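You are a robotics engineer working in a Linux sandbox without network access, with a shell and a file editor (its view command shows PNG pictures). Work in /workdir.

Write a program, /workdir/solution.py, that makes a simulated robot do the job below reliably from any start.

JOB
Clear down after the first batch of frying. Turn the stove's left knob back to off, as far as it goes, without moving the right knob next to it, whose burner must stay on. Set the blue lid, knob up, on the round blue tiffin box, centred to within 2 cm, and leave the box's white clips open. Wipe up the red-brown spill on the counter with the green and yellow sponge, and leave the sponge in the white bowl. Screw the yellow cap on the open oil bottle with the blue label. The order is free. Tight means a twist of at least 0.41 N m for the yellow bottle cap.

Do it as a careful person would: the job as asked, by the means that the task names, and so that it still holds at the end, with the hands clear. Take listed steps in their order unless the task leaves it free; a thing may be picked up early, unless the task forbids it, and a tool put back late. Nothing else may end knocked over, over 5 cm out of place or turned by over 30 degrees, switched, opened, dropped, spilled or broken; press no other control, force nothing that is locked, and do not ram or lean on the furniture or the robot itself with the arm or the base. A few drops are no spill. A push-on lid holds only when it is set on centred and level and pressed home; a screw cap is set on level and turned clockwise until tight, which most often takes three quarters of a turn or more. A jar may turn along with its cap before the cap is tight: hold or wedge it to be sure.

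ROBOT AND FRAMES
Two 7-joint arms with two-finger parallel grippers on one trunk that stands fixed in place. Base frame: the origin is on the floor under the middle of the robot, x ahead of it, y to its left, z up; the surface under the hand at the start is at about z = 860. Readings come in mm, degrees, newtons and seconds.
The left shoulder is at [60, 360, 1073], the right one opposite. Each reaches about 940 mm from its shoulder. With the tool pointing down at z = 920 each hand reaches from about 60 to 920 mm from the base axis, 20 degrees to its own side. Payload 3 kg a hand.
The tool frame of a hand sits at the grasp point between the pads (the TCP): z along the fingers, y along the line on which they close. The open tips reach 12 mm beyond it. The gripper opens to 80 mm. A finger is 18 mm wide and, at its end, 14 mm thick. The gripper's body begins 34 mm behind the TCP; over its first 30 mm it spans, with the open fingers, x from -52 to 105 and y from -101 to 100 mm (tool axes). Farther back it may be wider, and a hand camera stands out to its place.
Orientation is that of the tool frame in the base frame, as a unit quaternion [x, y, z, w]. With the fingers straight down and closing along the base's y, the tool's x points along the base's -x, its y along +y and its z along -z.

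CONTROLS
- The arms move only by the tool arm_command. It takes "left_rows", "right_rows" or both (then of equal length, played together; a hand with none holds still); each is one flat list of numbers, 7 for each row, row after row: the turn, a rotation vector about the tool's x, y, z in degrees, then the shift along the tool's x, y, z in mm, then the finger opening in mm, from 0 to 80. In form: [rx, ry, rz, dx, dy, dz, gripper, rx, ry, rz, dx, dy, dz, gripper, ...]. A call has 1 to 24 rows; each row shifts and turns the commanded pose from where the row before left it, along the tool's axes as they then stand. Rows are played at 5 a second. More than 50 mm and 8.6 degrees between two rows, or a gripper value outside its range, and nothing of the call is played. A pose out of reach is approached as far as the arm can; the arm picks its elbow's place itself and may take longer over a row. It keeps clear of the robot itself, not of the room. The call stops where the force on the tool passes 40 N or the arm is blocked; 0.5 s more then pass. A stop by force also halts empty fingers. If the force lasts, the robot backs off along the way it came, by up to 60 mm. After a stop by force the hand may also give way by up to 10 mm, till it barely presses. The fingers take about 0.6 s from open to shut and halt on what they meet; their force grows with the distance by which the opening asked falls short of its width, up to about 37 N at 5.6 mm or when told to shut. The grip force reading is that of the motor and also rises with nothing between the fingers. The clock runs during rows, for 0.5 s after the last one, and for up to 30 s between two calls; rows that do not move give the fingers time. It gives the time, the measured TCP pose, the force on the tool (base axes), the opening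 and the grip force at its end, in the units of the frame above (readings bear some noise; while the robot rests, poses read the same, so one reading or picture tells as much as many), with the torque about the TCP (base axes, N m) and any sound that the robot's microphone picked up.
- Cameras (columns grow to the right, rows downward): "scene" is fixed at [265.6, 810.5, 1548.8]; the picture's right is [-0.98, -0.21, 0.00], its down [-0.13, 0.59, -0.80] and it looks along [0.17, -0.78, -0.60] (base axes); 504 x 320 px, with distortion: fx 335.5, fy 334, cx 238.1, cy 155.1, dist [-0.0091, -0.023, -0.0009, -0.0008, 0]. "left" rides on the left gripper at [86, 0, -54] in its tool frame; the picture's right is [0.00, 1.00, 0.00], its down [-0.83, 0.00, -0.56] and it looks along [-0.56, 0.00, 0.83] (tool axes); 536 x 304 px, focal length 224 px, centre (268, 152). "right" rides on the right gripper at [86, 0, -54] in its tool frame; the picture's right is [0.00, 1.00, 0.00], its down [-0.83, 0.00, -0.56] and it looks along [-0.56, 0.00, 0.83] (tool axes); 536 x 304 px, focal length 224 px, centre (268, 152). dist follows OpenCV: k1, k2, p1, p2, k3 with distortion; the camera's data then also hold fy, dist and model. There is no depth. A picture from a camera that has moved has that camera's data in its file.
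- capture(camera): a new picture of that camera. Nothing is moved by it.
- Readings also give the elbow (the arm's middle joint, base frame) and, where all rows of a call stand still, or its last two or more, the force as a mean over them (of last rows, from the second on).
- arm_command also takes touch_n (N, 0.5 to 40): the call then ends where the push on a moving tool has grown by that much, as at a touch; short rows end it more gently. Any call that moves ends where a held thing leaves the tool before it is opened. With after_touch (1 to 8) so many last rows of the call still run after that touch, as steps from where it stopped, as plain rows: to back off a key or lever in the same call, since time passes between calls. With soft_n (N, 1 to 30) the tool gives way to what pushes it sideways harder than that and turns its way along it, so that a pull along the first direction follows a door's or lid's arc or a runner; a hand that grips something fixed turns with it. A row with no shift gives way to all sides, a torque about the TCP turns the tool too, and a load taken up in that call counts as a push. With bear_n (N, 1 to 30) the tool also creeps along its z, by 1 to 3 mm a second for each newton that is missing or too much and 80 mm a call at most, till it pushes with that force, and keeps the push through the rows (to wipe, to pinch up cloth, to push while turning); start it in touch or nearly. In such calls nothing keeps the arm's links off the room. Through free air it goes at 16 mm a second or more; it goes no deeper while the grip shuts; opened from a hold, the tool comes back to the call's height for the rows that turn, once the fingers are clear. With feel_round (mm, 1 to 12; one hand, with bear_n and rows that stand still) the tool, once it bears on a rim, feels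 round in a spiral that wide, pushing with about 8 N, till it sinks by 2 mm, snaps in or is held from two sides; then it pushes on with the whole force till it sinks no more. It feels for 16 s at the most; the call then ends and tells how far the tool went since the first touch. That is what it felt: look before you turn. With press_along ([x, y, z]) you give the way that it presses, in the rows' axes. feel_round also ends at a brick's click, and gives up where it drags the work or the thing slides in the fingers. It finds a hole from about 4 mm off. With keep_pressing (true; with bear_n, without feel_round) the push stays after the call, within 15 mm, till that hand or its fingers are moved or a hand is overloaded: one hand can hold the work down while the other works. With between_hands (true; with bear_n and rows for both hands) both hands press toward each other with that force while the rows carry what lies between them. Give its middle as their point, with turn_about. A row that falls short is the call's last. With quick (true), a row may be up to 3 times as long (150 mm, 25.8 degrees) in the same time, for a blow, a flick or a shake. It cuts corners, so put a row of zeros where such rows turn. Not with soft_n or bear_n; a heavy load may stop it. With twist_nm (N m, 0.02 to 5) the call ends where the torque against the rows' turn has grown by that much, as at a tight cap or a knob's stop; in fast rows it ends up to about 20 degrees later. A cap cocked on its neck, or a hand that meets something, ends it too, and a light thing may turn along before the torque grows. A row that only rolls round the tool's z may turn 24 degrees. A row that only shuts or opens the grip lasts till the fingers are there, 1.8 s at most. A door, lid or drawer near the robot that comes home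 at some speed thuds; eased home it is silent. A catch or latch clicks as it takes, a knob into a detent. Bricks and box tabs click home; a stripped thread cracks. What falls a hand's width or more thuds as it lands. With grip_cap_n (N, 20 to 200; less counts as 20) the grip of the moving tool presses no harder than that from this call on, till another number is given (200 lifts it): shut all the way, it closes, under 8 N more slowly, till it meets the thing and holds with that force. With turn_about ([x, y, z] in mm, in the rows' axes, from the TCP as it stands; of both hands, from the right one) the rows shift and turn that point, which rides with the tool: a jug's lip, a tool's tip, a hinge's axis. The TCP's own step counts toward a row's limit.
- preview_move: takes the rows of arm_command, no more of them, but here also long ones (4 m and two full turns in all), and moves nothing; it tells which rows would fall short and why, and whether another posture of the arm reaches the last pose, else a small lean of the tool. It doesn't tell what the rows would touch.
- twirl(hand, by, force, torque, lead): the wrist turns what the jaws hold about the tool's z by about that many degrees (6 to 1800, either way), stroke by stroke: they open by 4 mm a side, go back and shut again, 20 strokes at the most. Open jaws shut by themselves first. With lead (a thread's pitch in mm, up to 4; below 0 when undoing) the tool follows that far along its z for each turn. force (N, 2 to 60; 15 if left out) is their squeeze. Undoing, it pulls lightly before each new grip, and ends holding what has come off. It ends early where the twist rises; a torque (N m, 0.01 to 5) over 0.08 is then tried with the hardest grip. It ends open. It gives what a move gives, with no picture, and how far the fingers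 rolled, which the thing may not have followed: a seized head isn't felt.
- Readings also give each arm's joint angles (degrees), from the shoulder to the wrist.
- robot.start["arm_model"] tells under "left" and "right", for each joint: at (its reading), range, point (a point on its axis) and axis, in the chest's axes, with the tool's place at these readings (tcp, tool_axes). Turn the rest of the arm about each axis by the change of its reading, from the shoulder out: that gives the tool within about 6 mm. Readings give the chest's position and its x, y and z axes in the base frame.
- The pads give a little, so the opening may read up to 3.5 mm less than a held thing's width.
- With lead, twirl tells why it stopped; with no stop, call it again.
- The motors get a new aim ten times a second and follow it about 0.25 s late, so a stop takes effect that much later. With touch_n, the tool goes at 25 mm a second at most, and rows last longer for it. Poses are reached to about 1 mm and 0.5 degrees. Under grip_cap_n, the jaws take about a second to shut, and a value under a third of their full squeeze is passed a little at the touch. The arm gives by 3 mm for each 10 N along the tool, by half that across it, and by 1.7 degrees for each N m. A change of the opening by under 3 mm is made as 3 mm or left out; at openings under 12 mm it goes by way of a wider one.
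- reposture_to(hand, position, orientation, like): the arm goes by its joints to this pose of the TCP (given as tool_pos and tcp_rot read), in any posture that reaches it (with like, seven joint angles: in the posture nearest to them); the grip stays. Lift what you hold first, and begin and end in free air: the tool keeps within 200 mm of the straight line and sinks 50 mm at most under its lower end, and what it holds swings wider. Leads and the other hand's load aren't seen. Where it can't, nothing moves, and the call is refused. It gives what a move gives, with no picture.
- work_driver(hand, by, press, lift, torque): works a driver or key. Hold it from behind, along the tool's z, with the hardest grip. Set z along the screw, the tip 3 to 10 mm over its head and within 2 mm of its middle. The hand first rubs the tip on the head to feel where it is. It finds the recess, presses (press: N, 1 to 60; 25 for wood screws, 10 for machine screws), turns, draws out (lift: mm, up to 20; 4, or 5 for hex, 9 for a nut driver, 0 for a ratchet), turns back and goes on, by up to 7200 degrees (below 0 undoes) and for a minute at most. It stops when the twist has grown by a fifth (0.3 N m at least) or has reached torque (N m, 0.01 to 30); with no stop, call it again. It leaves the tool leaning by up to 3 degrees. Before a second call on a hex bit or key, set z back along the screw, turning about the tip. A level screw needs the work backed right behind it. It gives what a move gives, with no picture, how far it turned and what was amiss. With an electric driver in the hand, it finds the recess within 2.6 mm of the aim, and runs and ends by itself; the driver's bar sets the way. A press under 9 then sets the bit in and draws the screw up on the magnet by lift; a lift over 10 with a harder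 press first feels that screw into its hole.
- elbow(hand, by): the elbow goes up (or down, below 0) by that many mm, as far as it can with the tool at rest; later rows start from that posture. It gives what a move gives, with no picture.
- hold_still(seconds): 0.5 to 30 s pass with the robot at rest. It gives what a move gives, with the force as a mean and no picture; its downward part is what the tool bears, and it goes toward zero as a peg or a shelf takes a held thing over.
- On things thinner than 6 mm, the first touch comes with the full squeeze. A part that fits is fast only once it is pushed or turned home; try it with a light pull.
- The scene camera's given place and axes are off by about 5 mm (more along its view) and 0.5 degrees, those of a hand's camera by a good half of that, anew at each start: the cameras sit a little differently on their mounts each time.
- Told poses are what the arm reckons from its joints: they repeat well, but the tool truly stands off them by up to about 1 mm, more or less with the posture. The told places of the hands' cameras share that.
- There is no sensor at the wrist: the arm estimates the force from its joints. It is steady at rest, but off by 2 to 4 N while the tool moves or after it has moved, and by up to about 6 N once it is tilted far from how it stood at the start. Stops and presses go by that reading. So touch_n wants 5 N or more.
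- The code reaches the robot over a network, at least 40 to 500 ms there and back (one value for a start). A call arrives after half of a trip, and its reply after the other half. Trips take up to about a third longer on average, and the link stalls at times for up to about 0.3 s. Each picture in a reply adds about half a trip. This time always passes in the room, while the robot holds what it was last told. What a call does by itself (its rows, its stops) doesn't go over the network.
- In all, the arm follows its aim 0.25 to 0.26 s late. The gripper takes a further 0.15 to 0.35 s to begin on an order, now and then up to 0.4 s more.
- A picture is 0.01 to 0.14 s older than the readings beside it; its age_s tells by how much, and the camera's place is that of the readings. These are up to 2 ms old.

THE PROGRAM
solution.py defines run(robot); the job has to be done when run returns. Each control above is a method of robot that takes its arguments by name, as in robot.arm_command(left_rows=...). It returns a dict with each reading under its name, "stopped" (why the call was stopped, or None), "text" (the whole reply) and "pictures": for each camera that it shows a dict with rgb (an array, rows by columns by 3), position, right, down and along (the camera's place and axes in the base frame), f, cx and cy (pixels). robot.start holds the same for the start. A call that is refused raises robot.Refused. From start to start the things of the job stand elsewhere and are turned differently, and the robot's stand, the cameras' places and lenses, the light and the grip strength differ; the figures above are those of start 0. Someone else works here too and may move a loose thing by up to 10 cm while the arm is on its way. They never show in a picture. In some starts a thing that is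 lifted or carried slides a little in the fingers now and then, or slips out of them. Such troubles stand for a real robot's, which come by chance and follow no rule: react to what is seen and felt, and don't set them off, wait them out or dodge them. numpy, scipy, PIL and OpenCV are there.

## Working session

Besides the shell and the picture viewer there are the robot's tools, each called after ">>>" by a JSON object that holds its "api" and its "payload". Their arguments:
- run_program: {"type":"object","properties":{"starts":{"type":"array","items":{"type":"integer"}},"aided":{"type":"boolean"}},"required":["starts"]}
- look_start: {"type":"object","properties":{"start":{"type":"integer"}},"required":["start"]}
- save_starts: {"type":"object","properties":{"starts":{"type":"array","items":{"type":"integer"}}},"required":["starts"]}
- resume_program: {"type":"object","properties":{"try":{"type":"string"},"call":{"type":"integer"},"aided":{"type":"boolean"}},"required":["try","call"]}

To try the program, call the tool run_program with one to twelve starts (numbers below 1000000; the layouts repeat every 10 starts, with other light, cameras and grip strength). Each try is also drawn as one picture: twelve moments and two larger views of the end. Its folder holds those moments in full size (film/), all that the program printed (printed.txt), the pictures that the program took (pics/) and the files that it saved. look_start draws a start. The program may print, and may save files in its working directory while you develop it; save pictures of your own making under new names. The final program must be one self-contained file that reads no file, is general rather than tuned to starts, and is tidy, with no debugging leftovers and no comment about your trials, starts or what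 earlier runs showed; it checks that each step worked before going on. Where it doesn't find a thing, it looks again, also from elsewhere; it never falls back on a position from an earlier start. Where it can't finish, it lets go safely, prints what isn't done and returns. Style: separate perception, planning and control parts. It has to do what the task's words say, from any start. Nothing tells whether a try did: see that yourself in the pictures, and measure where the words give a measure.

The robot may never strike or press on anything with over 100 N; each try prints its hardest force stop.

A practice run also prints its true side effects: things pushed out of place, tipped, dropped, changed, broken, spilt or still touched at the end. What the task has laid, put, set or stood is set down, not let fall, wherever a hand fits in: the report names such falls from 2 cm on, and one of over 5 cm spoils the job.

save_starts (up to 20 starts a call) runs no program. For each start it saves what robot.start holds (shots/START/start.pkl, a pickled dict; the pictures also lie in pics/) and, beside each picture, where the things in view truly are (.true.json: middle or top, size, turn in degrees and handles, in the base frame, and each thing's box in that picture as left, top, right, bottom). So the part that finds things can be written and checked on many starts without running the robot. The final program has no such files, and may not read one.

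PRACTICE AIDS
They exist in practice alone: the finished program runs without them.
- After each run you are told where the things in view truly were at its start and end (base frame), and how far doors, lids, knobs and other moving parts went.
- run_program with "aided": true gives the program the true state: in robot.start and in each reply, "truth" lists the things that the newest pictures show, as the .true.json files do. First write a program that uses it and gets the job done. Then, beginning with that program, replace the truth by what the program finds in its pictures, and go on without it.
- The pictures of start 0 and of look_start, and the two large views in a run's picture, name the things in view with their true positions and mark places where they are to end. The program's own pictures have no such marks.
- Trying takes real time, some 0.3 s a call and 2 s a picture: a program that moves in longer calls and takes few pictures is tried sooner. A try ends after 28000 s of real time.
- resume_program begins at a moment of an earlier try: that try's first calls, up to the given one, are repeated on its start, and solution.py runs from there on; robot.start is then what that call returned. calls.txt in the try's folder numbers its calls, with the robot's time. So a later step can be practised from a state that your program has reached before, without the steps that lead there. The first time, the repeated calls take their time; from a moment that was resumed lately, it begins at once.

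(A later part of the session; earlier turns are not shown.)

```bash
cd /workdir; wc -l src/*.py dev/*.py; cat src/00_head.py src/10_geometry.py src/15_things.py src/20_view.py
```

```text
   16 src/00_head.py
   52 src/10_geometry.py
   44 src/15_things.py
   83 src/20_view.py
  127 src/22_fit.py
   99 src/24_counter.py
   68 src/26_stove.py
  130 src/30_model.py
  214 src/35_planner.py
  135 src/40_control.py
  226 src/50_job.py
  226 src/60_steps.py
   51 dev/base.py
   31 dev/cols.py
   49 dev/ctl0.py
   28 dev/data.py
   37 dev/fake.py
   27 dev/geo.py
   27 dev/hold_explore.py
   12 dev/k2.py
   53 dev/kin.py
   21 dev/knob_opt.py
    4 dev/lib.py
    8 dev/m.py
   11 dev/mont.py
   19 dev/summ.py
   15 dev/t1.py
   15 dev/t2.py
    8 dev/t3.py
   33 dev/t4.py
   35 dev/t5.py
   16 dev/t6.py
    8 dev/topview.py
 1928 total
"""Clear down after frying: stove knob off, spill wiped, cap screwed on, lid on the tiffin box.

Parts: geometry, perception (pictures -> places), planning (places -> poses that are clear),
control (poses -> robot calls) and the job itself. Units are mm, degrees and newtons.
"""
import contextlib
import itertools
import re
from collections import namedtuple

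import cv2
import numpy as np
from scipy import ndimage
from scipy.optimize import least_squares
from scipy.spatial.transform import Rotation

# ======================================================================================
# Geometry
# ======================================================================================

X, Y, Z = np.eye(3)
HANDS = ("left", "right")
Pose = namedtuple("Pose", "p R")


def unit(v):
    v = np.asarray(v, float)
    return v / np.linalg.norm(v)


def turn(axis, degrees):
    return Rotation.from_rotvec(unit(axis) * np.radians(degrees)).as_matrix()


def heading(degrees):
    return np.array([np.cos(np.radians(degrees)), np.sin(np.radians(degrees))])


def bearing(v):
    return float(np.degrees(np.arctan2(v[1], v[0])))


def wrap(degrees, period=360.0):
    return (degrees + period / 2) % period - period / 2


def distance(a, b):
    return float(np.linalg.norm(np.subtract(a, b)))


def at(xy, z):
    return np.array([xy[0], xy[1], z], float)


def facing(yaw=0.0, pitch=0.0, roll=0.0):
    """Tool axes: fingers down with the camera toward the robot, then rolled about the
    fingers, pitched forward and yawed."""
    return turn(Z, yaw) @ turn(Y, -pitch) @ np.diag([-1.0, 1.0, -1.0]) @ turn(Z, roll)


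def shifted(pose, by):
    return Pose(pose.p + by, pose.R)


def backed(pose, by):
    return Pose(pose.p - by * pose.R[:, 2], pose.R)


# ======================================================================================
# The things of the job: their shapes, with heights counted from where they stand
# ======================================================================================

Thing = namedtuple("Thing", "name p yaw")
Shape = namedtuple("Shape", "colour points fill posts")


def rings(*profile):
    """Points on level circles, each given by its radius and height."""
    return np.array([[*(r * heading(a)), h] for r, h in profile for a in range(0, 360, 6)])


def slab(length, width, height, corner):
    """Points of a block with rounded upright edges."""
    inner = np.array([length / 2 - corner, width / 2 - corner])
    return np.array([[*(inner * np.sign(heading(a)) + corner * heading(a)), h]
                     for h in (0, height) for a in np.arange(7.5, 360, 15)])


# The points span the coloured part, of which at least the share "fill" shows that colour.
# The posts (radius, height) are upright cylinders that together enclose the whole thing.
SHAPES = {
    "lid": Shape("blue", rings((61.5, 11)), 0.8, [(70, 19), (15, 38)]),
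    "box": Shape("blue", rings((67.5, 2), (70, 84)), 0.05, [(69, 86), (112, 56)]),
    "bottle": Shape("blue", rings((36.2, 7.5), (36.2, 116)), 0.7, [(36, 135), (32, 156), (26, 172), (17, 207)]),
    "cap": Shape("yellow", rings((16.6, 0), (16.6, 16.3)), 0.75, [(17, 17)]),
    "sponge": Shape("sponge", slab(90, 60, 32, 6), 0.75, [(52, 32)]),
    "bowl": Shape("white", rings((30, 0), (56, 25), (67, 46), (75, 67)), 0.6, [(75, 68)]),
}


def height_of(name):
    return max(height for _, height in SHAPES[name].posts)


def width_of(name):
    return 2 * max(radius for radius, _ in SHAPES[name].posts)


def set_out(points, thing):
    return points @ turn(Z, thing.yaw).T + thing.p


# ======================================================================================
# Perception: one picture
# ======================================================================================

def colour_mask(rgb, colour):
    hue, saturation, value = cv2.split(cv2.cvtColor(rgb.astype(np.float32) / 255, cv2.COLOR_RGB2HSV))
    chroma = saturation * value
    dark = np.percentile(value, 25)

    def hued(low, high, least_saturation, least_chroma):
        return (wrap(hue - (low + high) / 2) ** 2 < ((high - low) / 2) ** 2) \
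            & (saturation > least_saturation) & (chroma > least_chroma)

    if colour == "blue":
        return hued(190, 232, 0.52, 0.10) | hued(190, 232, 0.3, 0.2)
    if colour == "yellow":
        return hued(34, 62, 0.4, 0.11)
    if colour == "sponge":
        return hued(34, 66, 0.35, 0.10) | hued(104, 170, 0.25, 0.045)
    if colour == "brown":
        return hued(-12, 26, 0.33, 0.09)
    if colour == "white":
        return (saturation < 0.24) & (value > min(2.4 * dark, 0.42))
    return (value < 2.4 * dark) & ((saturation < 0.3) | hued(200, 240, 0, 0) & (saturation < 0.52))


def remounted(camera, mount):
    """The camera's true pose: the told one, shifted and turned (degrees) in its own axes."""
    return Pose(camera.p + camera.R @ mount[:3], camera.R @ Rotation.from_rotvec(mount[3:], degrees=True).as_matrix())


def sample(image, pixels):
    return ndimage.map_coordinates(image, [pixels[..., 1], pixels[..., 0]], order=1, cval=0.0)


class View:
    """A picture with its camera. The covers are convex sets of points that hide what lies behind them."""

    def __init__(self, picture, mount, covers=()):
        self.rgb = np.asarray(picture["rgb"], np.uint8)
        self.focal = np.array([picture["f"], picture.get("fy", picture["f"])])
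        self.middle = np.array([picture["cx"], picture["cy"]]) - 0.5
        if picture.get("dist") is not None:
            lens = np.vstack([np.c_[np.diag(self.focal), self.middle], Z])
            self.rgb = cv2.undistort(self.rgb, lens, np.array(picture["dist"]))
        axes = np.column_stack([picture[k] for k in ("right", "down", "along")])
        self.told = Pose(np.array(picture["position"], float), Rotation.from_matrix(axes).as_matrix())
        self.camera = remounted(self.told, mount)
        self.masks = {}
        hidden = np.zeros(self.rgb.shape[:2], bool)
        for cover in covers:
            hidden |= self.silhouette(cover)
        self.open = ndimage.binary_erosion(~hidden, iterations=3).astype(np.float32)

    def project(self, points, camera=None):
        camera = camera or self.camera
        local = (points - camera.p) @ camera.R
        return self.middle + self.focal * local[..., :2] / np.maximum(local[..., 2:], 5.0)

    def on_level(self, pixel, z):
        """The point of that height that the pixel shows; None if its ray does not go down to it."""
        ray = self.camera.R @ np.r_[(pixel - self.middle) / self.focal, 1.0]
        return self.camera.p + ray * (z - self.camera.p[2]) / ray[2] if ray[2] < -0.15 else None

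    def silhouette(self, points):
        image = np.zeros(self.rgb.shape[:2], np.uint8)
        hull = cv2.convexHull(np.clip(self.project(points), -4000, 4000).round().astype(np.int32))
        return cv2.fillConvexPoly(image, hull, 1) > 0

    def mask(self, colour):
        """How much each pixel is of that colour, from 0 to 1."""
        if colour not in self.masks:
            mask = colour_mask(cv2.GaussianBlur(self.rgb, (0, 0), 0.6), colour).astype(np.float32)
            mask = cv2.morphologyEx(mask, cv2.MORPH_CLOSE, np.ones((3, 3)))
            self.masks[colour] = cv2.GaussianBlur(mask, (0, 0), 0.7)
        return self.masks[colour]

    def read(self, image, points):
        """The image's values where the points show, and whether they do show."""
        pixels = self.project(points)
        return sample(image, pixels), sample(self.open, pixels) > 0.99
```

```bash
cd /workdir; cat src/22_fit.py src/24_counter.py src/26_stove.py
```

```text
# ======================================================================================
# Perception: things, found by laying their outlines on the edges of their colours
# ======================================================================================

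Edges = namedtuple("Edges", "points pixels normals shown")
Sighting = namedtuple("Sighting", "thing support view edges")
OUTLINE_POINTS = 96
MOUNT_SPREAD = np.array([1.0, 1.0, 2.5, 0.12, 0.12, 0.12])


def outline(view, thing):
    """Points of the thing, in its own axes, evenly spread round the edge of its coloured part."""
    points = SHAPES[thing.name].points
    if thing.name == "bottle":
        toward = view.camera.p[:2] - thing.p[:2]
        radius, (low, high) = points[0, 0], points[[0, -1], 2]
        half = np.degrees(np.arccos(min(1.0, radius / np.linalg.norm(toward))))
        arc = bearing(toward) - thing.yaw + np.linspace(-half, half, 25)
        loop = np.array([[*(radius * heading(a)), h] for h, way in ((low, arc), (high, arc[::-1])) for a in way])
    else:
        loop = points[cv2.convexHull(view.project(set_out(points, thing)).astype(np.float32), returnPoints=False)[:, 0]]
    if cv2.contourArea(view.project(set_out(loop, thing)).astype(np.float32), oriented=True) < 0:
        loop = loop[::-1]
    loop = np.vstack([loop, loop[:1]])
    length = np.r_[0, np.cumsum(np.linalg.norm(np.diff(view.project(set_out(loop, thing)), axis=0), axis=1))]
    steps = np.linspace(0, length[-1], OUTLINE_POINTS, endpoint=False)
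    return np.column_stack([np.interp(steps, length, column) for column in loop.T])


def nearest_edges(view, thing, reach):
    """For each point of the outline that shows, the nearest place within reach where the colour ends."""
    points = outline(view, thing)
    pixels = view.project(set_out(points, thing))
    along = np.roll(pixels, -1, 0) - np.roll(pixels, 1, 0)
    normals = np.c_[along[:, 1], -along[:, 0]] / (np.linalg.norm(along, axis=1)[:, None] + 1e-9)
    offsets = np.arange(-np.ceil(reach), np.ceil(reach) + 1)
    probes = pixels[:, None] + offsets[:, None] * normals[:, None]
    level, shows = sample(view.mask(SHAPES[thing.name].colour), probes) - 0.5, sample(view.open, probes) > 0.99
    ends = (level[:, :-1] > 0) & (level[:, 1:] <= 0) & shows[:, :-1] & shows[:, 1:]
    where = np.where(ends, offsets[:-1] + level[:, :-1] / np.maximum(level[:, :-1] - level[:, 1:], 1e-6), np.inf)
    where = where[np.arange(len(where)), np.abs(where).argmin(1)]
    found = np.isfinite(where)
    return Edges(points[found], pixels[found] + where[found, None] * normals[found], normals[found],
                 int((found | shows[:, len(offsets) // 2]).sum()))


def misses(view, thing, edges, camera=None):
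    """How far, in pixels, each edge lies outside the thing's outline."""
    return ((edges.pixels - view.project(set_out(edges.points, thing), camera)) * edges.normals).sum(1)


def apparent_radius(view, thing):
    return np.sqrt(cv2.contourArea(view.project(set_out(outline(view, thing), thing)).astype(np.float32)) / np.pi)


def fit(view, thing, any_height=False, least_shown=0.45):
    """Moves a guess until its outline lies on the edges in the picture; None if it does not fit."""
    free = np.eye(4)[[True, True, any_height, thing.name == "sponge"]]

    def moved(step):
        change = step[1:] @ free
        return Thing(thing.name, thing.p + change[:3], thing.yaw + change[3])

    def cost(step):
        bleed = 0.9 + 0.9 * np.tanh(step[0])
        return np.r_[misses(view, moved(step), edges) - bleed, 2 * step[0], 0.02 * step[1:]]

    size = apparent_radius(view, thing)
    if not 3 < size < 400:
        return None
    for share in (0.5, 0.3, 0.15, 0.06):
        reach = max(3.5, share * size)
        edges = nearest_edges(view, thing, reach)
        if len(edges.points) < 16:
            return None
        solved = least_squares(cost, np.zeros(1 + len(free)), loss="cauchy", f_scale=reach / 3, ftol=1e-4)
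        thing = moved(solved.x)
    close = (np.abs(solved.fun[:len(edges.points)]) < 1.0 + 0.03 * size).sum()
    inside = np.zeros(view.open.shape, np.uint8)
    cv2.fillPoly(inside, [view.project(set_out(outline(view, thing), thing)).round().astype(np.int32)], 1)
    shape = SHAPES[thing.name]
    fill = (view.mask(shape.colour) * inside * view.open).sum() / ((inside * view.open).sum() + 1)
    if edges.shown < least_shown * OUTLINE_POINTS or close < 0.65 * edges.shown or fill < shape.fill:
        return None
    return Sighting(thing, close / OUTLINE_POINTS, view, edges)


def guesses(view, name, z):
    """Where a thing standing at that height might be, from the patches of its colour."""
    shape = SHAPES[name]
    count, _, boxes, _ = cv2.connectedComponentsWithStats((view.mask(shape.colour) * view.open > 0.5).astype(np.uint8))
    for left, top, width, height, area in boxes[1:count]:
        middle = view.on_level(np.array([left + width / 2, top + height / 2]), z + shape.points[:, 2].mean())
        if middle is None or area < 30:
            continue
        guess = Thing(name, at(middle, z), 0.0)
        if 0.5 < max(width, height) / 2 / (apparent_radius(view, guess) + 1e-6) < 2.6:
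            yield from (guess._replace(yaw=yaw) for yaw in ((0, 45, 90, 135) if name == "sponge" else (0,)))


def find(views, name, z, expected=None, **options):
    """The best sighting of a thing that stands at height z. One that is expected is sought near its place only."""
    sightings = []
    for view in views:
        for guess in itertools.chain(guesses(view, name, z), [expected] if expected else []):
            if not expected or distance(guess.p[:2], expected.p[:2]) < 220:
                sightings.append(fit(view, guess, **options))
    return max(filter(None, sightings), key=lambda sighting: sighting.support, default=None)


def calibrate(sightings, counter):
    """A camera's error on its mount, and the counter's height, from sightings of one thing from several sides.

    The third value is the misfit in pixels, which is large if the thing was moved meanwhile."""
    first = sightings[0].thing

    def residuals(v):
        thing = first._replace(p=first.p + v[6:9])
        return [misses(s.view, thing, s.edges, remounted(s.view.told, v[:6])) - v[9] for s in sightings]

    def cost(v):
        return np.concatenate([*residuals(v), v[:6] / MOUNT_SPREAD, [(first.p[2] + v[8] - counter) / 4, v[9]]])

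    v = least_squares(cost, np.zeros(10), loss="soft_l1", f_scale=2.0).x
    return v[:6], first.p[2] + v[8], max(np.median(np.abs(r)) for r in residuals(v))


# ======================================================================================
# Perception: the counter, seen as level maps
# ======================================================================================

class Chart:
    """A level grid of cells over a part of the counter."""

    def __init__(self, low, high, cell):
        self.low, self.cell = np.array(low, float), cell
        self.xy = np.stack(np.meshgrid(*[np.arange(a, b, cell) for a, b in zip(low, high)], indexing="ij"), -1)

    def points(self, z):
        return np.dstack([self.xy, np.full(self.xy.shape[:2], z)])

    def near(self, xy, radius):
        return np.linalg.norm(self.xy - xy[:2], axis=-1) < radius

    def lookup(self, values, xy):
        return ndimage.map_coordinates(values, ((np.atleast_2d(xy)[:, :2] - self.low) / self.cell).T,
                                       order=1, mode="nearest")

    def room(self, taken):
        """Each cell's distance to the nearest taken cell."""
        return ndimage.distance_transform_edt(~taken) * self.cell if taken.any() else np.full(taken.shape, 1e3)


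WORKSPACE = Chart((120, -650), (1000, 700), 3.0)


def bulk(thing):
    """Points whose hull encloses the thing."""
    return set_out(rings(*[(r, z) for r, h in SHAPES[thing.name].posts for z in (0, h)]), thing)


def votes(views, colour, z, things=()):
    """For each cell at that height: how many views show it in that colour, and how many show it at all."""
    agree, show = np.zeros((2, *WORKSPACE.xy.shape[:2]))
    for view in views:
        hidden = sum((view.silhouette(bulk(thing)) for thing in things), np.zeros(view.open.shape, np.float32))
        level, shows = view.read(view.mask(colour), WORKSPACE.points(z))
        shows &= view.read(hidden, WORKSPACE.points(z))[0] == 0
        agree += shows & (level > 0.5)
        show += shows
    return agree, show


def other_things(views, z, things):
    """The cells at that height that no view sees through to the bare counter, the things of the job apart."""
    bare, show = votes(views, "bare", z)
    taken = (bare == 0) & (show > 0)
    for thing in things:
        taken &= ~WORKSPACE.near(thing.p, width_of(thing.name) / 2 + 12)
    return ndimage.binary_opening(ndimage.binary_closing(taken, iterations=2), iterations=2)


def find_spill(views, counter, things):
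    """The middle of the red-brown patch that lies flat on the bare counter; None if none shows."""
    brown, show = votes(views, "brown", counter, things)
    bare = votes(views, "bare", counter, things)[0]
    labels, count = ndimage.label(ndimage.binary_opening((brown == show) & (show > 0), iterations=3))
    best, best_score = None, 0.0
    for label in range(1, count + 1):
        patch = labels == label
        away = WORKSPACE.room(patch)
        border = (away > 9) & (away < 24) & (show > 0)
        score = bare[border].sum() / (show[border].sum() + 1)
        if 700 < patch.sum() * WORKSPACE.cell ** 2 < 20000 and score > max(best_score, 0.7):
            best, best_score = WORKSPACE.xy[patch].mean(0), score
    return best


def find_stains(view, centre, counter, things):
    """The places round the centre that are redder than the counter, and the share of that region that shows."""
    chart = Chart(centre - 110, centre + 110, 1.5)
    points = chart.points(counter)
    rgb = cv2.GaussianBlur(view.rgb.astype(np.float32), (0, 0), 0.9)
    redness, shows = view.read((rgb[..., 0] - rgb[..., 1]) / (rgb[..., 1] + 15), points)
    for thing in things:
        shows &= view.read(ndimage.binary_dilation(view.silhouette(bulk(thing)), iterations=3) * 1.0, points)[0] == 0
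    shows &= chart.near(centre, 108)
    if not shows.any():
        return np.empty((0, 2)), 0.0
    labels, count = ndimage.label(shows & (redness > np.median(redness[shows]) + 0.17), np.ones((3, 3)))
    stained = np.zeros_like(shows)
    for label in range(1, count + 1):
        patch = labels == label
        # Patterns and other things run on out of the region; a stain ends inside it.
        if patch.sum() > 3 and not (patch & ~chart.near(centre, 100)).any():
            stained |= patch
    return chart.xy[stained], shows[chart.near(centre, 60)].mean()


def lies_in_bowl(view, bowl):
    """Whether a view from above shows the sponge, and shows it within the bowl's rim."""
    sponge = view.mask("sponge") * view.open
    rim, round_rim = (view.silhouette(set_out(rings((radius, height_of("bowl"))), bowl)) for radius in (75, 100))
    return sponge[rim].mean() > 0.12 and sponge[round_rim & ~rim].sum() < 0.1 * sponge[rim].sum()


# ======================================================================================
# Perception: the stove's knobs, which sit on an upright panel that faces the robot
# ======================================================================================

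KNOB_SPACING = 90.0
BAR_STANDOFF = 25.0
BAR_AT_OFF = 120.0
# The white lettering and dots round a knob: to the right, up, width and height.
KNOB_MARKS = [(-30.5, 16.5, 11, 4.5), (-30.5, -16.5, 12, 4.5), (26.5, -19, 11, 4),
              (-20, 11.5, 2.5, 2.5), (-20, -11.5, 2.5, 2.5), (15, -18, 2.5, 2.5)]
PANEL_LEFT, PANEL_RIGHT, PANEL_HALF_HEIGHT = -48.0, 132.0, 23.0


def panel_pattern(cell):
    """How the panel looks round its two knobs."""
    fine = 0.25
    right, up = np.meshgrid(np.arange(PANEL_LEFT, PANEL_RIGHT, fine),
                            np.arange(PANEL_HALF_HEIGHT, -PANEL_HALF_HEIGHT, -fine))
    pattern = np.zeros(right.shape, np.float32)
    for knob in (0, KNOB_SPACING):
        pattern[np.hypot(right - knob, up) < 20] = -0.35
        for r, u, width, height in KNOB_MARKS:
            pattern[(np.abs(right - knob - r) < width / 2) & (np.abs(up - u) < height / 2)] = 1.0
    return cv2.GaussianBlur(pattern, (0, 0), cell / fine * 0.8)[::int(cell / fine), ::int(cell / fine)]


def log_brightness(view):
    return np.log(view.rgb.astype(np.float32).mean(-1) + 12)


def match_panel(views, low, high, cell, depth_step):
    """The place within a box for the left knob's foot at which the views best show the panel, and how well."""
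    pattern = panel_pattern(cell)
    y, z = np.meshgrid(np.arange(high[1] - PANEL_LEFT, low[1] - PANEL_RIGHT, -cell),
                       np.arange(high[2] + PANEL_HALF_HEIGHT, low[2] - PANEL_HALF_HEIGHT, -cell))
    images = [log_brightness(view) for view in views]
    best = (-1.0, None)
    for x in np.arange(low[0], high[0], depth_step):
        score = 0.0
        for view, image in zip(views, images):
            level, shows = view.read(image, np.dstack([np.full(y.shape, x), y, z]))
            whole = cv2.matchTemplate(shows.astype(np.float32), np.ones_like(pattern), cv2.TM_CCORR) > 0.97 * pattern.size
            score = score + whole * cv2.matchTemplate(level.astype(np.float32), pattern, cv2.TM_CCOEFF_NORMED)
        row, column = np.unravel_index(np.argmax(score), score.shape)
        if score[row, column] / len(views) > best[0]:
            best = (score[row, column] / len(views), np.array([x, high[1] - column * cell, high[2] - row * cell]))
    return best


def find_left_knob(views, counter, expected=None):
    """Where the left knob's axis meets the panel; None if the views do not show both knobs."""
    if expected is None:
        expected = match_panel(views, (650, -400, counter + 20), (1100, 500, counter + 110), 2.0, 5.0)[1]
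    score, knob = match_panel(views, expected - (12, 8, 8), expected + (12, 8, 8), 0.5, 1.0)
    return knob if score > 0.3 else None


def bar_angle(view, knob):
    """How far the knob's bar is turned clockwise from upright, from 0 to 180 degrees."""
    angles = np.arange(0, 180, 1.5)
    along, across = np.meshgrid(np.arange(-13, 13.1, 1.0), np.arange(-6, 6.1, 0.5))
    image, strength = log_brightness(view), []
    for angle in angles:
        points = np.dstack([np.full(along.shape, -BAR_STANDOFF), across, along]) @ turn(X, angle).T + knob
        strength.append((np.diff(np.median(view.read(image, points)[0], axis=1)) ** 2).sum())
    return float(angles[np.argmax(ndimage.gaussian_filter1d(strength, 1.5, mode="wrap"))])
```

```bash
cd /workdir; cat src/30_model.py src/35_planner.py
```

```text
# ======================================================================================
# Planning: the robot's body and what it has to keep clear of
# ======================================================================================

def box_points(xs, ys, zs, spacing=14.0):
    """Points on the faces of a box, as balls of no radius."""
    axes = [np.linspace(a, b, 2 + int((b - a) / spacing)) for a, b in (xs, ys, zs)]
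    grid = np.stack(np.meshgrid(*axes, indexing="ij"), -1)
    skin = np.ones(grid.shape[:3], bool)
    skin[1:-1, 1:-1, 1:-1] = False
    return np.c_[grid[skin], np.zeros(skin.sum())]


HAND_BODY = np.vstack([
    box_points((-20, 20), (-101, 101), (-100, -34)),
    box_points((-52, -30), (-20, 20), (-84, -44)),
    [[92, 0, -66, 20], [65, 0, -78, 9], [45, 0, -88, 9]],
    [[0, 68, -126, 25], [0, -95, -113, 13], [0, -68, -118, 12]],
    [[32 * np.cos(a), 32 * np.sin(a), -116, 13] for a in np.arange(0, 6.2, 0.52)],
    [[0, 0, -z, 46] for z in (150, 175, 200, 225, 250)],
])


def finger_balls(gap):
    one = [[x, gap / 2 + y, z, 7] for x in (-3, 3) for y, z in ((7, 5), (8, -6), (14, -17), (19, -28))]
    return np.vstack([one, np.multiply(one, [1, -1, 1, 1])])


def finger_hulls(gap):
    one = np.array([[x, gap / 2 + y, z] for x in (-10, 10) for y, z in ((0, 13), (15, 13), (5, -34), (30, -34))])
    return [one, one * [1, -1, 1]]


def placed(balls, pose):
    return np.c_[balls[:, :3] @ pose.R.T + pose.p, balls[:, 3]]


class ArmModel:
    """Forward and inverse kinematics of one arm, and its shape as a set of balls."""

    def __init__(self, start, hand):
        model = start["arm_model"][hand]
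        chest_axes = np.array(start["chest axes"])
        self.rest = np.array(model["at"])
        self.limits = np.array(model["range"])
        self.points = np.array(model["point"]) @ chest_axes + start["chest position"]
        self.axes = np.array([unit(a) for a in np.array(model["axis"]) @ chest_axes])
        self.tool = Pose(np.array(model["tcp"]) @ chest_axes + start["chest position"],
                         Rotation.from_matrix((np.array(model["tool_axes"]) @ chest_axes).T).as_matrix())
        self.shoulder = self.points[0]

    def forward(self, q):
        steps = Rotation.from_rotvec(self.axes * np.radians(q - self.rest)[:, None]).as_matrix()
        R, t = np.eye(3), np.zeros(3)
        points, axes = np.empty((7, 3)), np.empty((7, 3))
        for i, step in enumerate(steps):
            points[i], axes[i] = R @ self.points[i] + t, R @ self.axes[i]
            t = t + R @ (self.points[i] - step @ self.points[i])
            R = R @ step
        return Pose(R @ self.tool.p + t, R @ self.tool.R), points, axes

    def follow(self, pose, q):
        """Joint angles for a pose, reached from q with the third joint kept; None if there are none."""
        q = np.array(q, float)
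        low, high = self.limits[:, 0] + 5, self.limits[:, 1] - 5
        low[3] = 38.0
        last = np.inf
        for i in range(40):
            now, points, axes = self.forward(q)
            miss = np.r_[(pose.p - now.p) / 300, Rotation.from_matrix(pose.R @ now.R.T).as_rotvec()]
            size = np.abs(miss).max()
            if size < 1e-3:
                return q
            if i > 8 and size > 0.98 * last:
                break
            last = size
            J = np.vstack([np.cross(axes, now.p - points).T / 300, axes.T])
            J[:, 2] = 0
            step = J.T @ np.linalg.solve(J @ J.T + 1e-4 * np.eye(6), miss)
            q = np.clip(q + np.degrees(step) * min(1, 0.5 / np.abs(step).max()), low, high)
        return None

    def posture(self, pose, swivel=0.0):
        """Joint angles for a pose with the elbow up; None if it is out of reach that way."""
        reach = pose.p - 200 * pose.R[:, 2] - self.shoulder
        side = np.sign(self.axes[0, 2])
        q = np.array([side * bearing(reach), 10.0, swivel, 110.0, 0.0, 70.0, 0.0])
        for _ in range(2):
            now = self.forward(q)[0]
            tip = Rotation.align_vectors([pose.R[:, 2]], [now.R[:, 2]])[0].as_matrix()
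            roll = bearing((pose.R.T @ tip @ now.R)[:, 0])
            spin = np.sign(self.forward(q)[2][6] @ now.R[:, 2])
            middle = self.limits[6].mean()
            q[6] = middle + wrap(q[6] - spin * roll - middle)
            found = self.follow(pose, q)
            if found is not None:
                return found
            q[[1, 3, 5]] = 40.0, 70.0, 50.0
        return None

    def links(self, q):
        """The balls of the upper arm, forearm and wrist."""
        pose, points, axes = self.forward(q)
        elbow, wrist, across = points[3], points[5], axes[5]
        back = axes[4] * np.sign(axes[4] @ (elbow - wrist))
        balls = [[*(points[1] + t * (points[2] - points[1])), 68] for t in (0.3, 0.55, 0.8)]
        balls += [[*(elbow + t * axes[3]), 62] for t in (-50, 0, 50)]
        balls += [[*(wrist + b * back - s * across), r] for b, s, r in (
            (330, 0, 62), (280, 0, 60), (230, 0, 60), (185, 45, 54), (140, 75, 38), (100, 85, 38), (55, 90, 42),
            (0, 78, 56), (0, 35, 52), (0, -12, 54))]
        balls.append([*((wrist + pose.p - 207 * pose.R[:, 2]) / 2), 48])
        return np.array(balls)

    def trace(self, poses, swivel):
        """Joint angles for each of several poses that follow one another; None if one is out of reach."""
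        joints = [self.posture(poses[0], swivel)]
        for pose in poses[1:]:
            if joints[-1] is not None:
                joints.append(self.follow(pose, joints[-1]))
        return None if joints[-1] is None else joints


def post_clearance(balls, xy, radius, top):
    """Least distance between the balls and an upright cylinder."""
    out = np.hypot(balls[:, 0] - xy[0], balls[:, 1] - xy[1]) - radius
    up = balls[:, 2] - top
    gap = np.where((out > 0) & (up > 0), np.hypot(out, up), np.maximum(out, up))
    return float((gap - balls[:, 3]).min())


# ======================================================================================
# Planning: poses for each part of the job
# ======================================================================================

Plan = namedtuple("Plan", "poses joints merit")
Load = namedtuple("Load", "name offset points")
Grip = namedtuple("Grip", "height wide shut least_gap")

CRUISE = 265.0          # Height of the TCP over the counter at which a hand clears everything.
HOVER = 80.0            # How far before a grasp the last look is taken.
LEAST_CLEARANCE, AMPLE_CLEARANCE = 5.0, 28.0
CLUTTER_HEIGHT, CLUTTER_FRINGE = 100.0, 45.0
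LID_SEAT, CAP_SEAT, NECK_TOP, SPONGE_SEAT = 81.0, 193.0, 202.5, 19.0
GRIPS = {"lid": Grip(32.0, 60.0, 0.0, 22.0), "cap": Grip(14.5, 56.0, 0.0, 27.0), "sponge": Grip(23.0, 80.0, 36.0, 25.0)}
KNOB_FINGER_EDGE = np.array([-9.0, -47.0, 12.0])


class Scene:
    """What is known of the room."""

    def __init__(self, counter):
        self.counter = counter
        self.things = {}
        self.ground = np.empty((0, 2))
        self.spill = None
        self.knob = None
        self.bare_room = self.clutter_room = WORKSPACE.room(np.zeros(WORKSPACE.xy.shape[:2], bool))

    def note(self, thing):
        self.things[thing.name] = thing
        self.ground = np.vstack([self.ground, bulk(thing)[::5, :2]])

    def levels(self, name):
        """The heights at which a thing may stand."""
        return [self.counter] + [self.counter + LID_SEAT] * (name == "lid")


def held_as(thing, pose):
    return Load(thing.name, (thing.p - pose.p) @ pose.R, (bulk(thing) - pose.p) @ pose.R)


def load_pose(load, p, R):
    """The pose of the hand that brings the foot of its load to p."""
    return Pose(p - R @ load.offset, R)


def yawed(R, steps=10):
    return [turn(Z, yaw) @ R for yaw in range(0, 360, steps)]


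def knob_pose(knob, R, ahead, right, up):
    """The pose that brings the leading edge of the right finger to that place, counted from the bar's front."""
    return Pose(knob + (ahead - BAR_STANDOFF, -right, up) - R @ KNOB_FINGER_EDGE, R)


class Planner:
    def __init__(self, scene):
        self.scene = scene

    def overhead(self, pose, extra=0.0):
        return Pose(at(pose.p, max(pose.p[2], self.scene.counter + CRUISE + extra)), pose.R)

    def clearance(self, balls, ignore=()):
        return min((post_clearance(balls, thing.p, radius, thing.p[2] + height)
                    for thing in self.scene.things.values() if thing.name not in ignore
                    for radius, height in SHAPES[thing.name].posts), default=np.inf)

    def clutter_clearance(self, balls):
        """Like clearance, for other things, of which neither the edge nor the height is known well."""
        beside = WORKSPACE.lookup(self.scene.clutter_room, balls) - CLUTTER_FRINGE
        return float((np.maximum(beside, balls[:, 2] - self.scene.counter - CLUTTER_HEIGHT) - balls[:, 3]).min())

    def merit(self, body, fingers, ignore):
        everything = np.vstack([body, fingers])
        clear = min(self.clearance(everything, ignore), 2 * ((body[:, 2] - body[:, 3]).min() - self.scene.counter))
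        if clear < LEAST_CLEARANCE:
            return -np.inf
        return min(clear, AMPLE_CLEARANCE) + 0.3 * min(self.clutter_clearance(everything) - 10, 0)

    def choose(self, arm, options, ignore=(), gap=80.0, swivels=(0, -15, 15, -30, 30, -50, 50)):
        """The best plan among options (penalty, poses): within reach, clear of things, and easy on the wrist."""
        fingers, ranked, best = finger_balls(gap), [], None
        for penalty, poses in options:
            hands, tips = (np.vstack([placed(balls, pose) for pose in poses]) for balls in (HAND_BODY, fingers))
            ranked.append((self.merit(hands, tips, ignore) - penalty, penalty, poses, hands, tips))
        ranked.sort(key=lambda entry: -entry[0])
        for bound, penalty, poses, hands, tips in ranked:
            for rank, swivel in enumerate(swivels):
                if bound - rank <= (best.merit if best else -np.inf):
                    break
                joints = arm.model.trace(poses, swivel)
                if joints is None:
                    continue
                strain = max(abs(q[6] - arm.model.limits[6].mean()) for q in joints) - 100
                merit = self.merit(np.vstack([hands, *map(arm.model.links, joints)]), tips, ignore) \
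                    - penalty - rank - 0.15 * max(strain, 0)
                if merit > (best.merit if best else -np.inf):
                    best = Plan(poses, joints, merit)
        return best

    def choose_loaded(self, arm, options, ignore=()):
        """Like choose, for a hand that carries something and so keeps its elbow much as it is."""
        options = [(penalty + Rotation.from_matrix(arm.pose.R.T @ poses[0].R).magnitude(), poses)
                   for penalty, poses in options]
        return self.choose(arm, options, ignore, GRIPS[arm.load.name].wide, (arm.joints[2],))

    def reach(self, arm, pose):
        return self.choose(arm, [(0, [pose])])

    def lookout(self, arm, x=370.0, outward=310.0, height=430.0, yaw=0.0):
        """A pose from which the hand's camera overlooks the counter. The first one is the arm's resting place."""
        side = np.sign(arm.model.shoulder[1])
        return self.reach(arm, Pose(np.array([x, side * outward, self.scene.counter + height]), facing(yaw, -12)))

    def views_round(self, arm, thing):
        """Poses that show a thing from several sides, slants and heights."""
        sights = [(yaw, 0, CRUISE - 10) for yaw in (0, 270, 180, 90)] + [(0, 25, 290), (180, 25, 290), (0, -25, 290), (0, 0, 400)]
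        poses = [backed(Pose(thing.p, facing(yaw, pitch)), back) for yaw, pitch, back in sights]
        return sorted(filter(None, (self.reach(arm, pose) for pose in poses)), key=lambda plan: -plan.joints[0][6])

    def carry(self, arm, pose, joints):
        """The way to a pose for a hand with a load, as low as the things on the counter allow."""
        start, load = arm.pose, np.c_[arm.load.points[::3], np.zeros(len(arm.load.points[::3]))]
        count = 2 + int(max(distance(start.p[:2], pose.p[:2]) / 25, np.abs(joints - arm.joints).max() / 7))
        postures = [arm.joints + t * (joints - arm.joints) for t in np.linspace(0, 1, count)]
        reached = [arm.model.forward(q)[0] for q in postures]
        axes = [start.R] + [r.R for r in reached[1:-1]] + [pose.R]
        for z in np.arange(min(start.p[2], pose.p[2]), self.scene.counter + CRUISE + 60, 20):
            way = [Pose(at(p, z), R) for p, R in zip(np.linspace(start.p, pose.p, count), axes)]
            balls = np.vstack([np.vstack([placed(np.vstack([HAND_BODY, load]), step),
                                          arm.model.links(q) + np.r_[step.p - r.p, 0]])
                               for step, q, r in zip(way, postures, reached)])
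            if min(self.clearance(balls), self.clutter_clearance(balls) + 20) > 20:
                break
        return way + [pose]

    def grasp(self, arm, thing, upright):
        """From above: overhead, hovering and round the thing."""
        grip = GRIPS[thing.name]
        yaws = (thing.yaw, thing.yaw + 180) if thing.name == "sponge" else range(0, 360, 10)
        options = []
        for yaw, pitch in itertools.product(yaws, (0,) if upright else (0, 10, -10, 20, -20, 25, -25)):
            R = facing(yaw, pitch)
            pose = backed(Pose(thing.p + (grip.height - 4 + 0.08 * abs(pitch)) * Z, R), 4)
            hover = backed(pose, HOVER)
            options.append((0.5 * abs(pitch) + abs(wrap(yaw)) / 90, [self.overhead(hover), hover, pose]))
        return self.choose(arm, options, (thing.name,), grip.wide)

    def put(self, arm, foot, ignore=(), hover=40.0, looking=False):
        """To set the load down at foot, from above; overhead first if the hand is to look at the place."""
        options = []
        for R in yawed(arm.pose.R):
            pose = load_pose(arm.load, foot, R)
            options.append((0, [self.overhead(pose)] * looking + [shifted(pose, hover * Z), pose]))
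        return self.choose_loaded(arm, options, ignore)

    def put_aside(self, arm, taker):
        """To set the load on a bare spot among the things of the job, where the taker can grasp it upright."""
        scene, name, best = self.scene, arm.load.name, None
        radius = width_of(name) / 2
        ground = cv2.convexHull(scene.ground.astype(np.float32))
        spots = [at(xy, scene.counter) for xy in WORKSPACE.xy[::7, ::7][scene.bare_room[::7, ::7] > radius + 12]
                 if cv2.pointPolygonTest(ground, tuple(xy), True) > radius]
        spots = [spot for spot in spots if self.clearance(np.array([[*spot, radius]])) > 25
                 and self.clearance(np.array([[*(spot + 60 * Z), 60]])) > 25]
        for spot in sorted(spots, key=lambda spot: distance(spot[:2], arm.pose.p[:2]))[:60]:
            plan = self.put(arm, spot)
            again = plan and self.grasp(taker, Thing(name, spot, bearing(plan.poses[-1].R[:, 0])), True)
            if again and (not best or min(plan.merit, again.merit) > best.merit):
                best = plan._replace(merit=min(plan.merit, again.merit))
                if best.merit > AMPLE_CLEARANCE - 9:
                    break
        return best

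    def rubbing(self, stains, load, R):
        """Poses that press the sponge on the middle of the stains and rub outward till all are covered."""
        axes = np.array([unit(R[:2, 0]), unit(R[:2, 1])])
        low, high = (stains @ axes.T).min(0), (stains @ axes.T).max(0)
        sweep = np.maximum((high - low) / 2 - (45, 30) + 18, 18)
        laps = [np.zeros(2)] + [size * sweep * np.clip(1.3 * heading(a), -1, 1)
                                for size in (0.35, 0.7, 1, 1) for a in range(0, 360, 45)] + [np.zeros(2)]
        return [load_pose(load, at(((low + high) / 2 + lap) @ axes, self.scene.counter), R) for lap in laps]

    def wipe(self, arm, stains):
        """Overhead, hovering over the stains and at the corners of the rubbing; the empty hand is tried as if loaded."""
        load = arm.load or Load("sponge", GRIPS["sponge"].height * Z, None)
        options = []
        for R in yawed(facing()):
            poses = self.rubbing(stains, load, R)
            spill_over = np.maximum(np.ptp(stains @ R[:2, :2], axis=0) - (90, 60), 0).sum()
            options.append((0.2 * spill_over, [shifted(poses[0], 45 * Z), *poses[-8:-1:2]]))
        return self.choose_loaded(arm, options) if arm.load else self.choose(arm, options, ("sponge",), 40, (0,))

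    def hold_bottle(self, arm, bottle):
        """From the arm's own side, nearly level and with the camera on top."""
        inward = -90 * np.sign(arm.model.shoulder[1])
        options = []
        for off in range(-45, 46, 5):
            pose = backed(Pose(bottle.p + 103 * Z, facing(inward + off, 85, 180)), 6)
            before = backed(pose, 100)
            options.append((abs(off) / 15, [self.overhead(before, 60), before, backed(pose, 58), pose]))
        return self.choose(arm, options, ("bottle",))

    def knob(self, arm, knob):
        """Overhead, before the panel, and at the ends of the finger's way round the bar."""
        options = []
        for yaw, pitch in itertools.product((0, -4, 5, 10), (42, 46, 38)):
            R = facing(yaw, pitch)
            before = knob_pose(knob, R, -95, 10, 50)
            way = [knob_pose(knob, R, *place) for place in ((-40, 0, 10), (4, -27, 10), (4, 16, -3))]
            options.append((abs(yaw) / 2 + abs(pitch - 42), [self.overhead(before, -20), before, *way]))
        return self.choose(arm, options, swivels=(-15, -5, -25, 5, 20))
```

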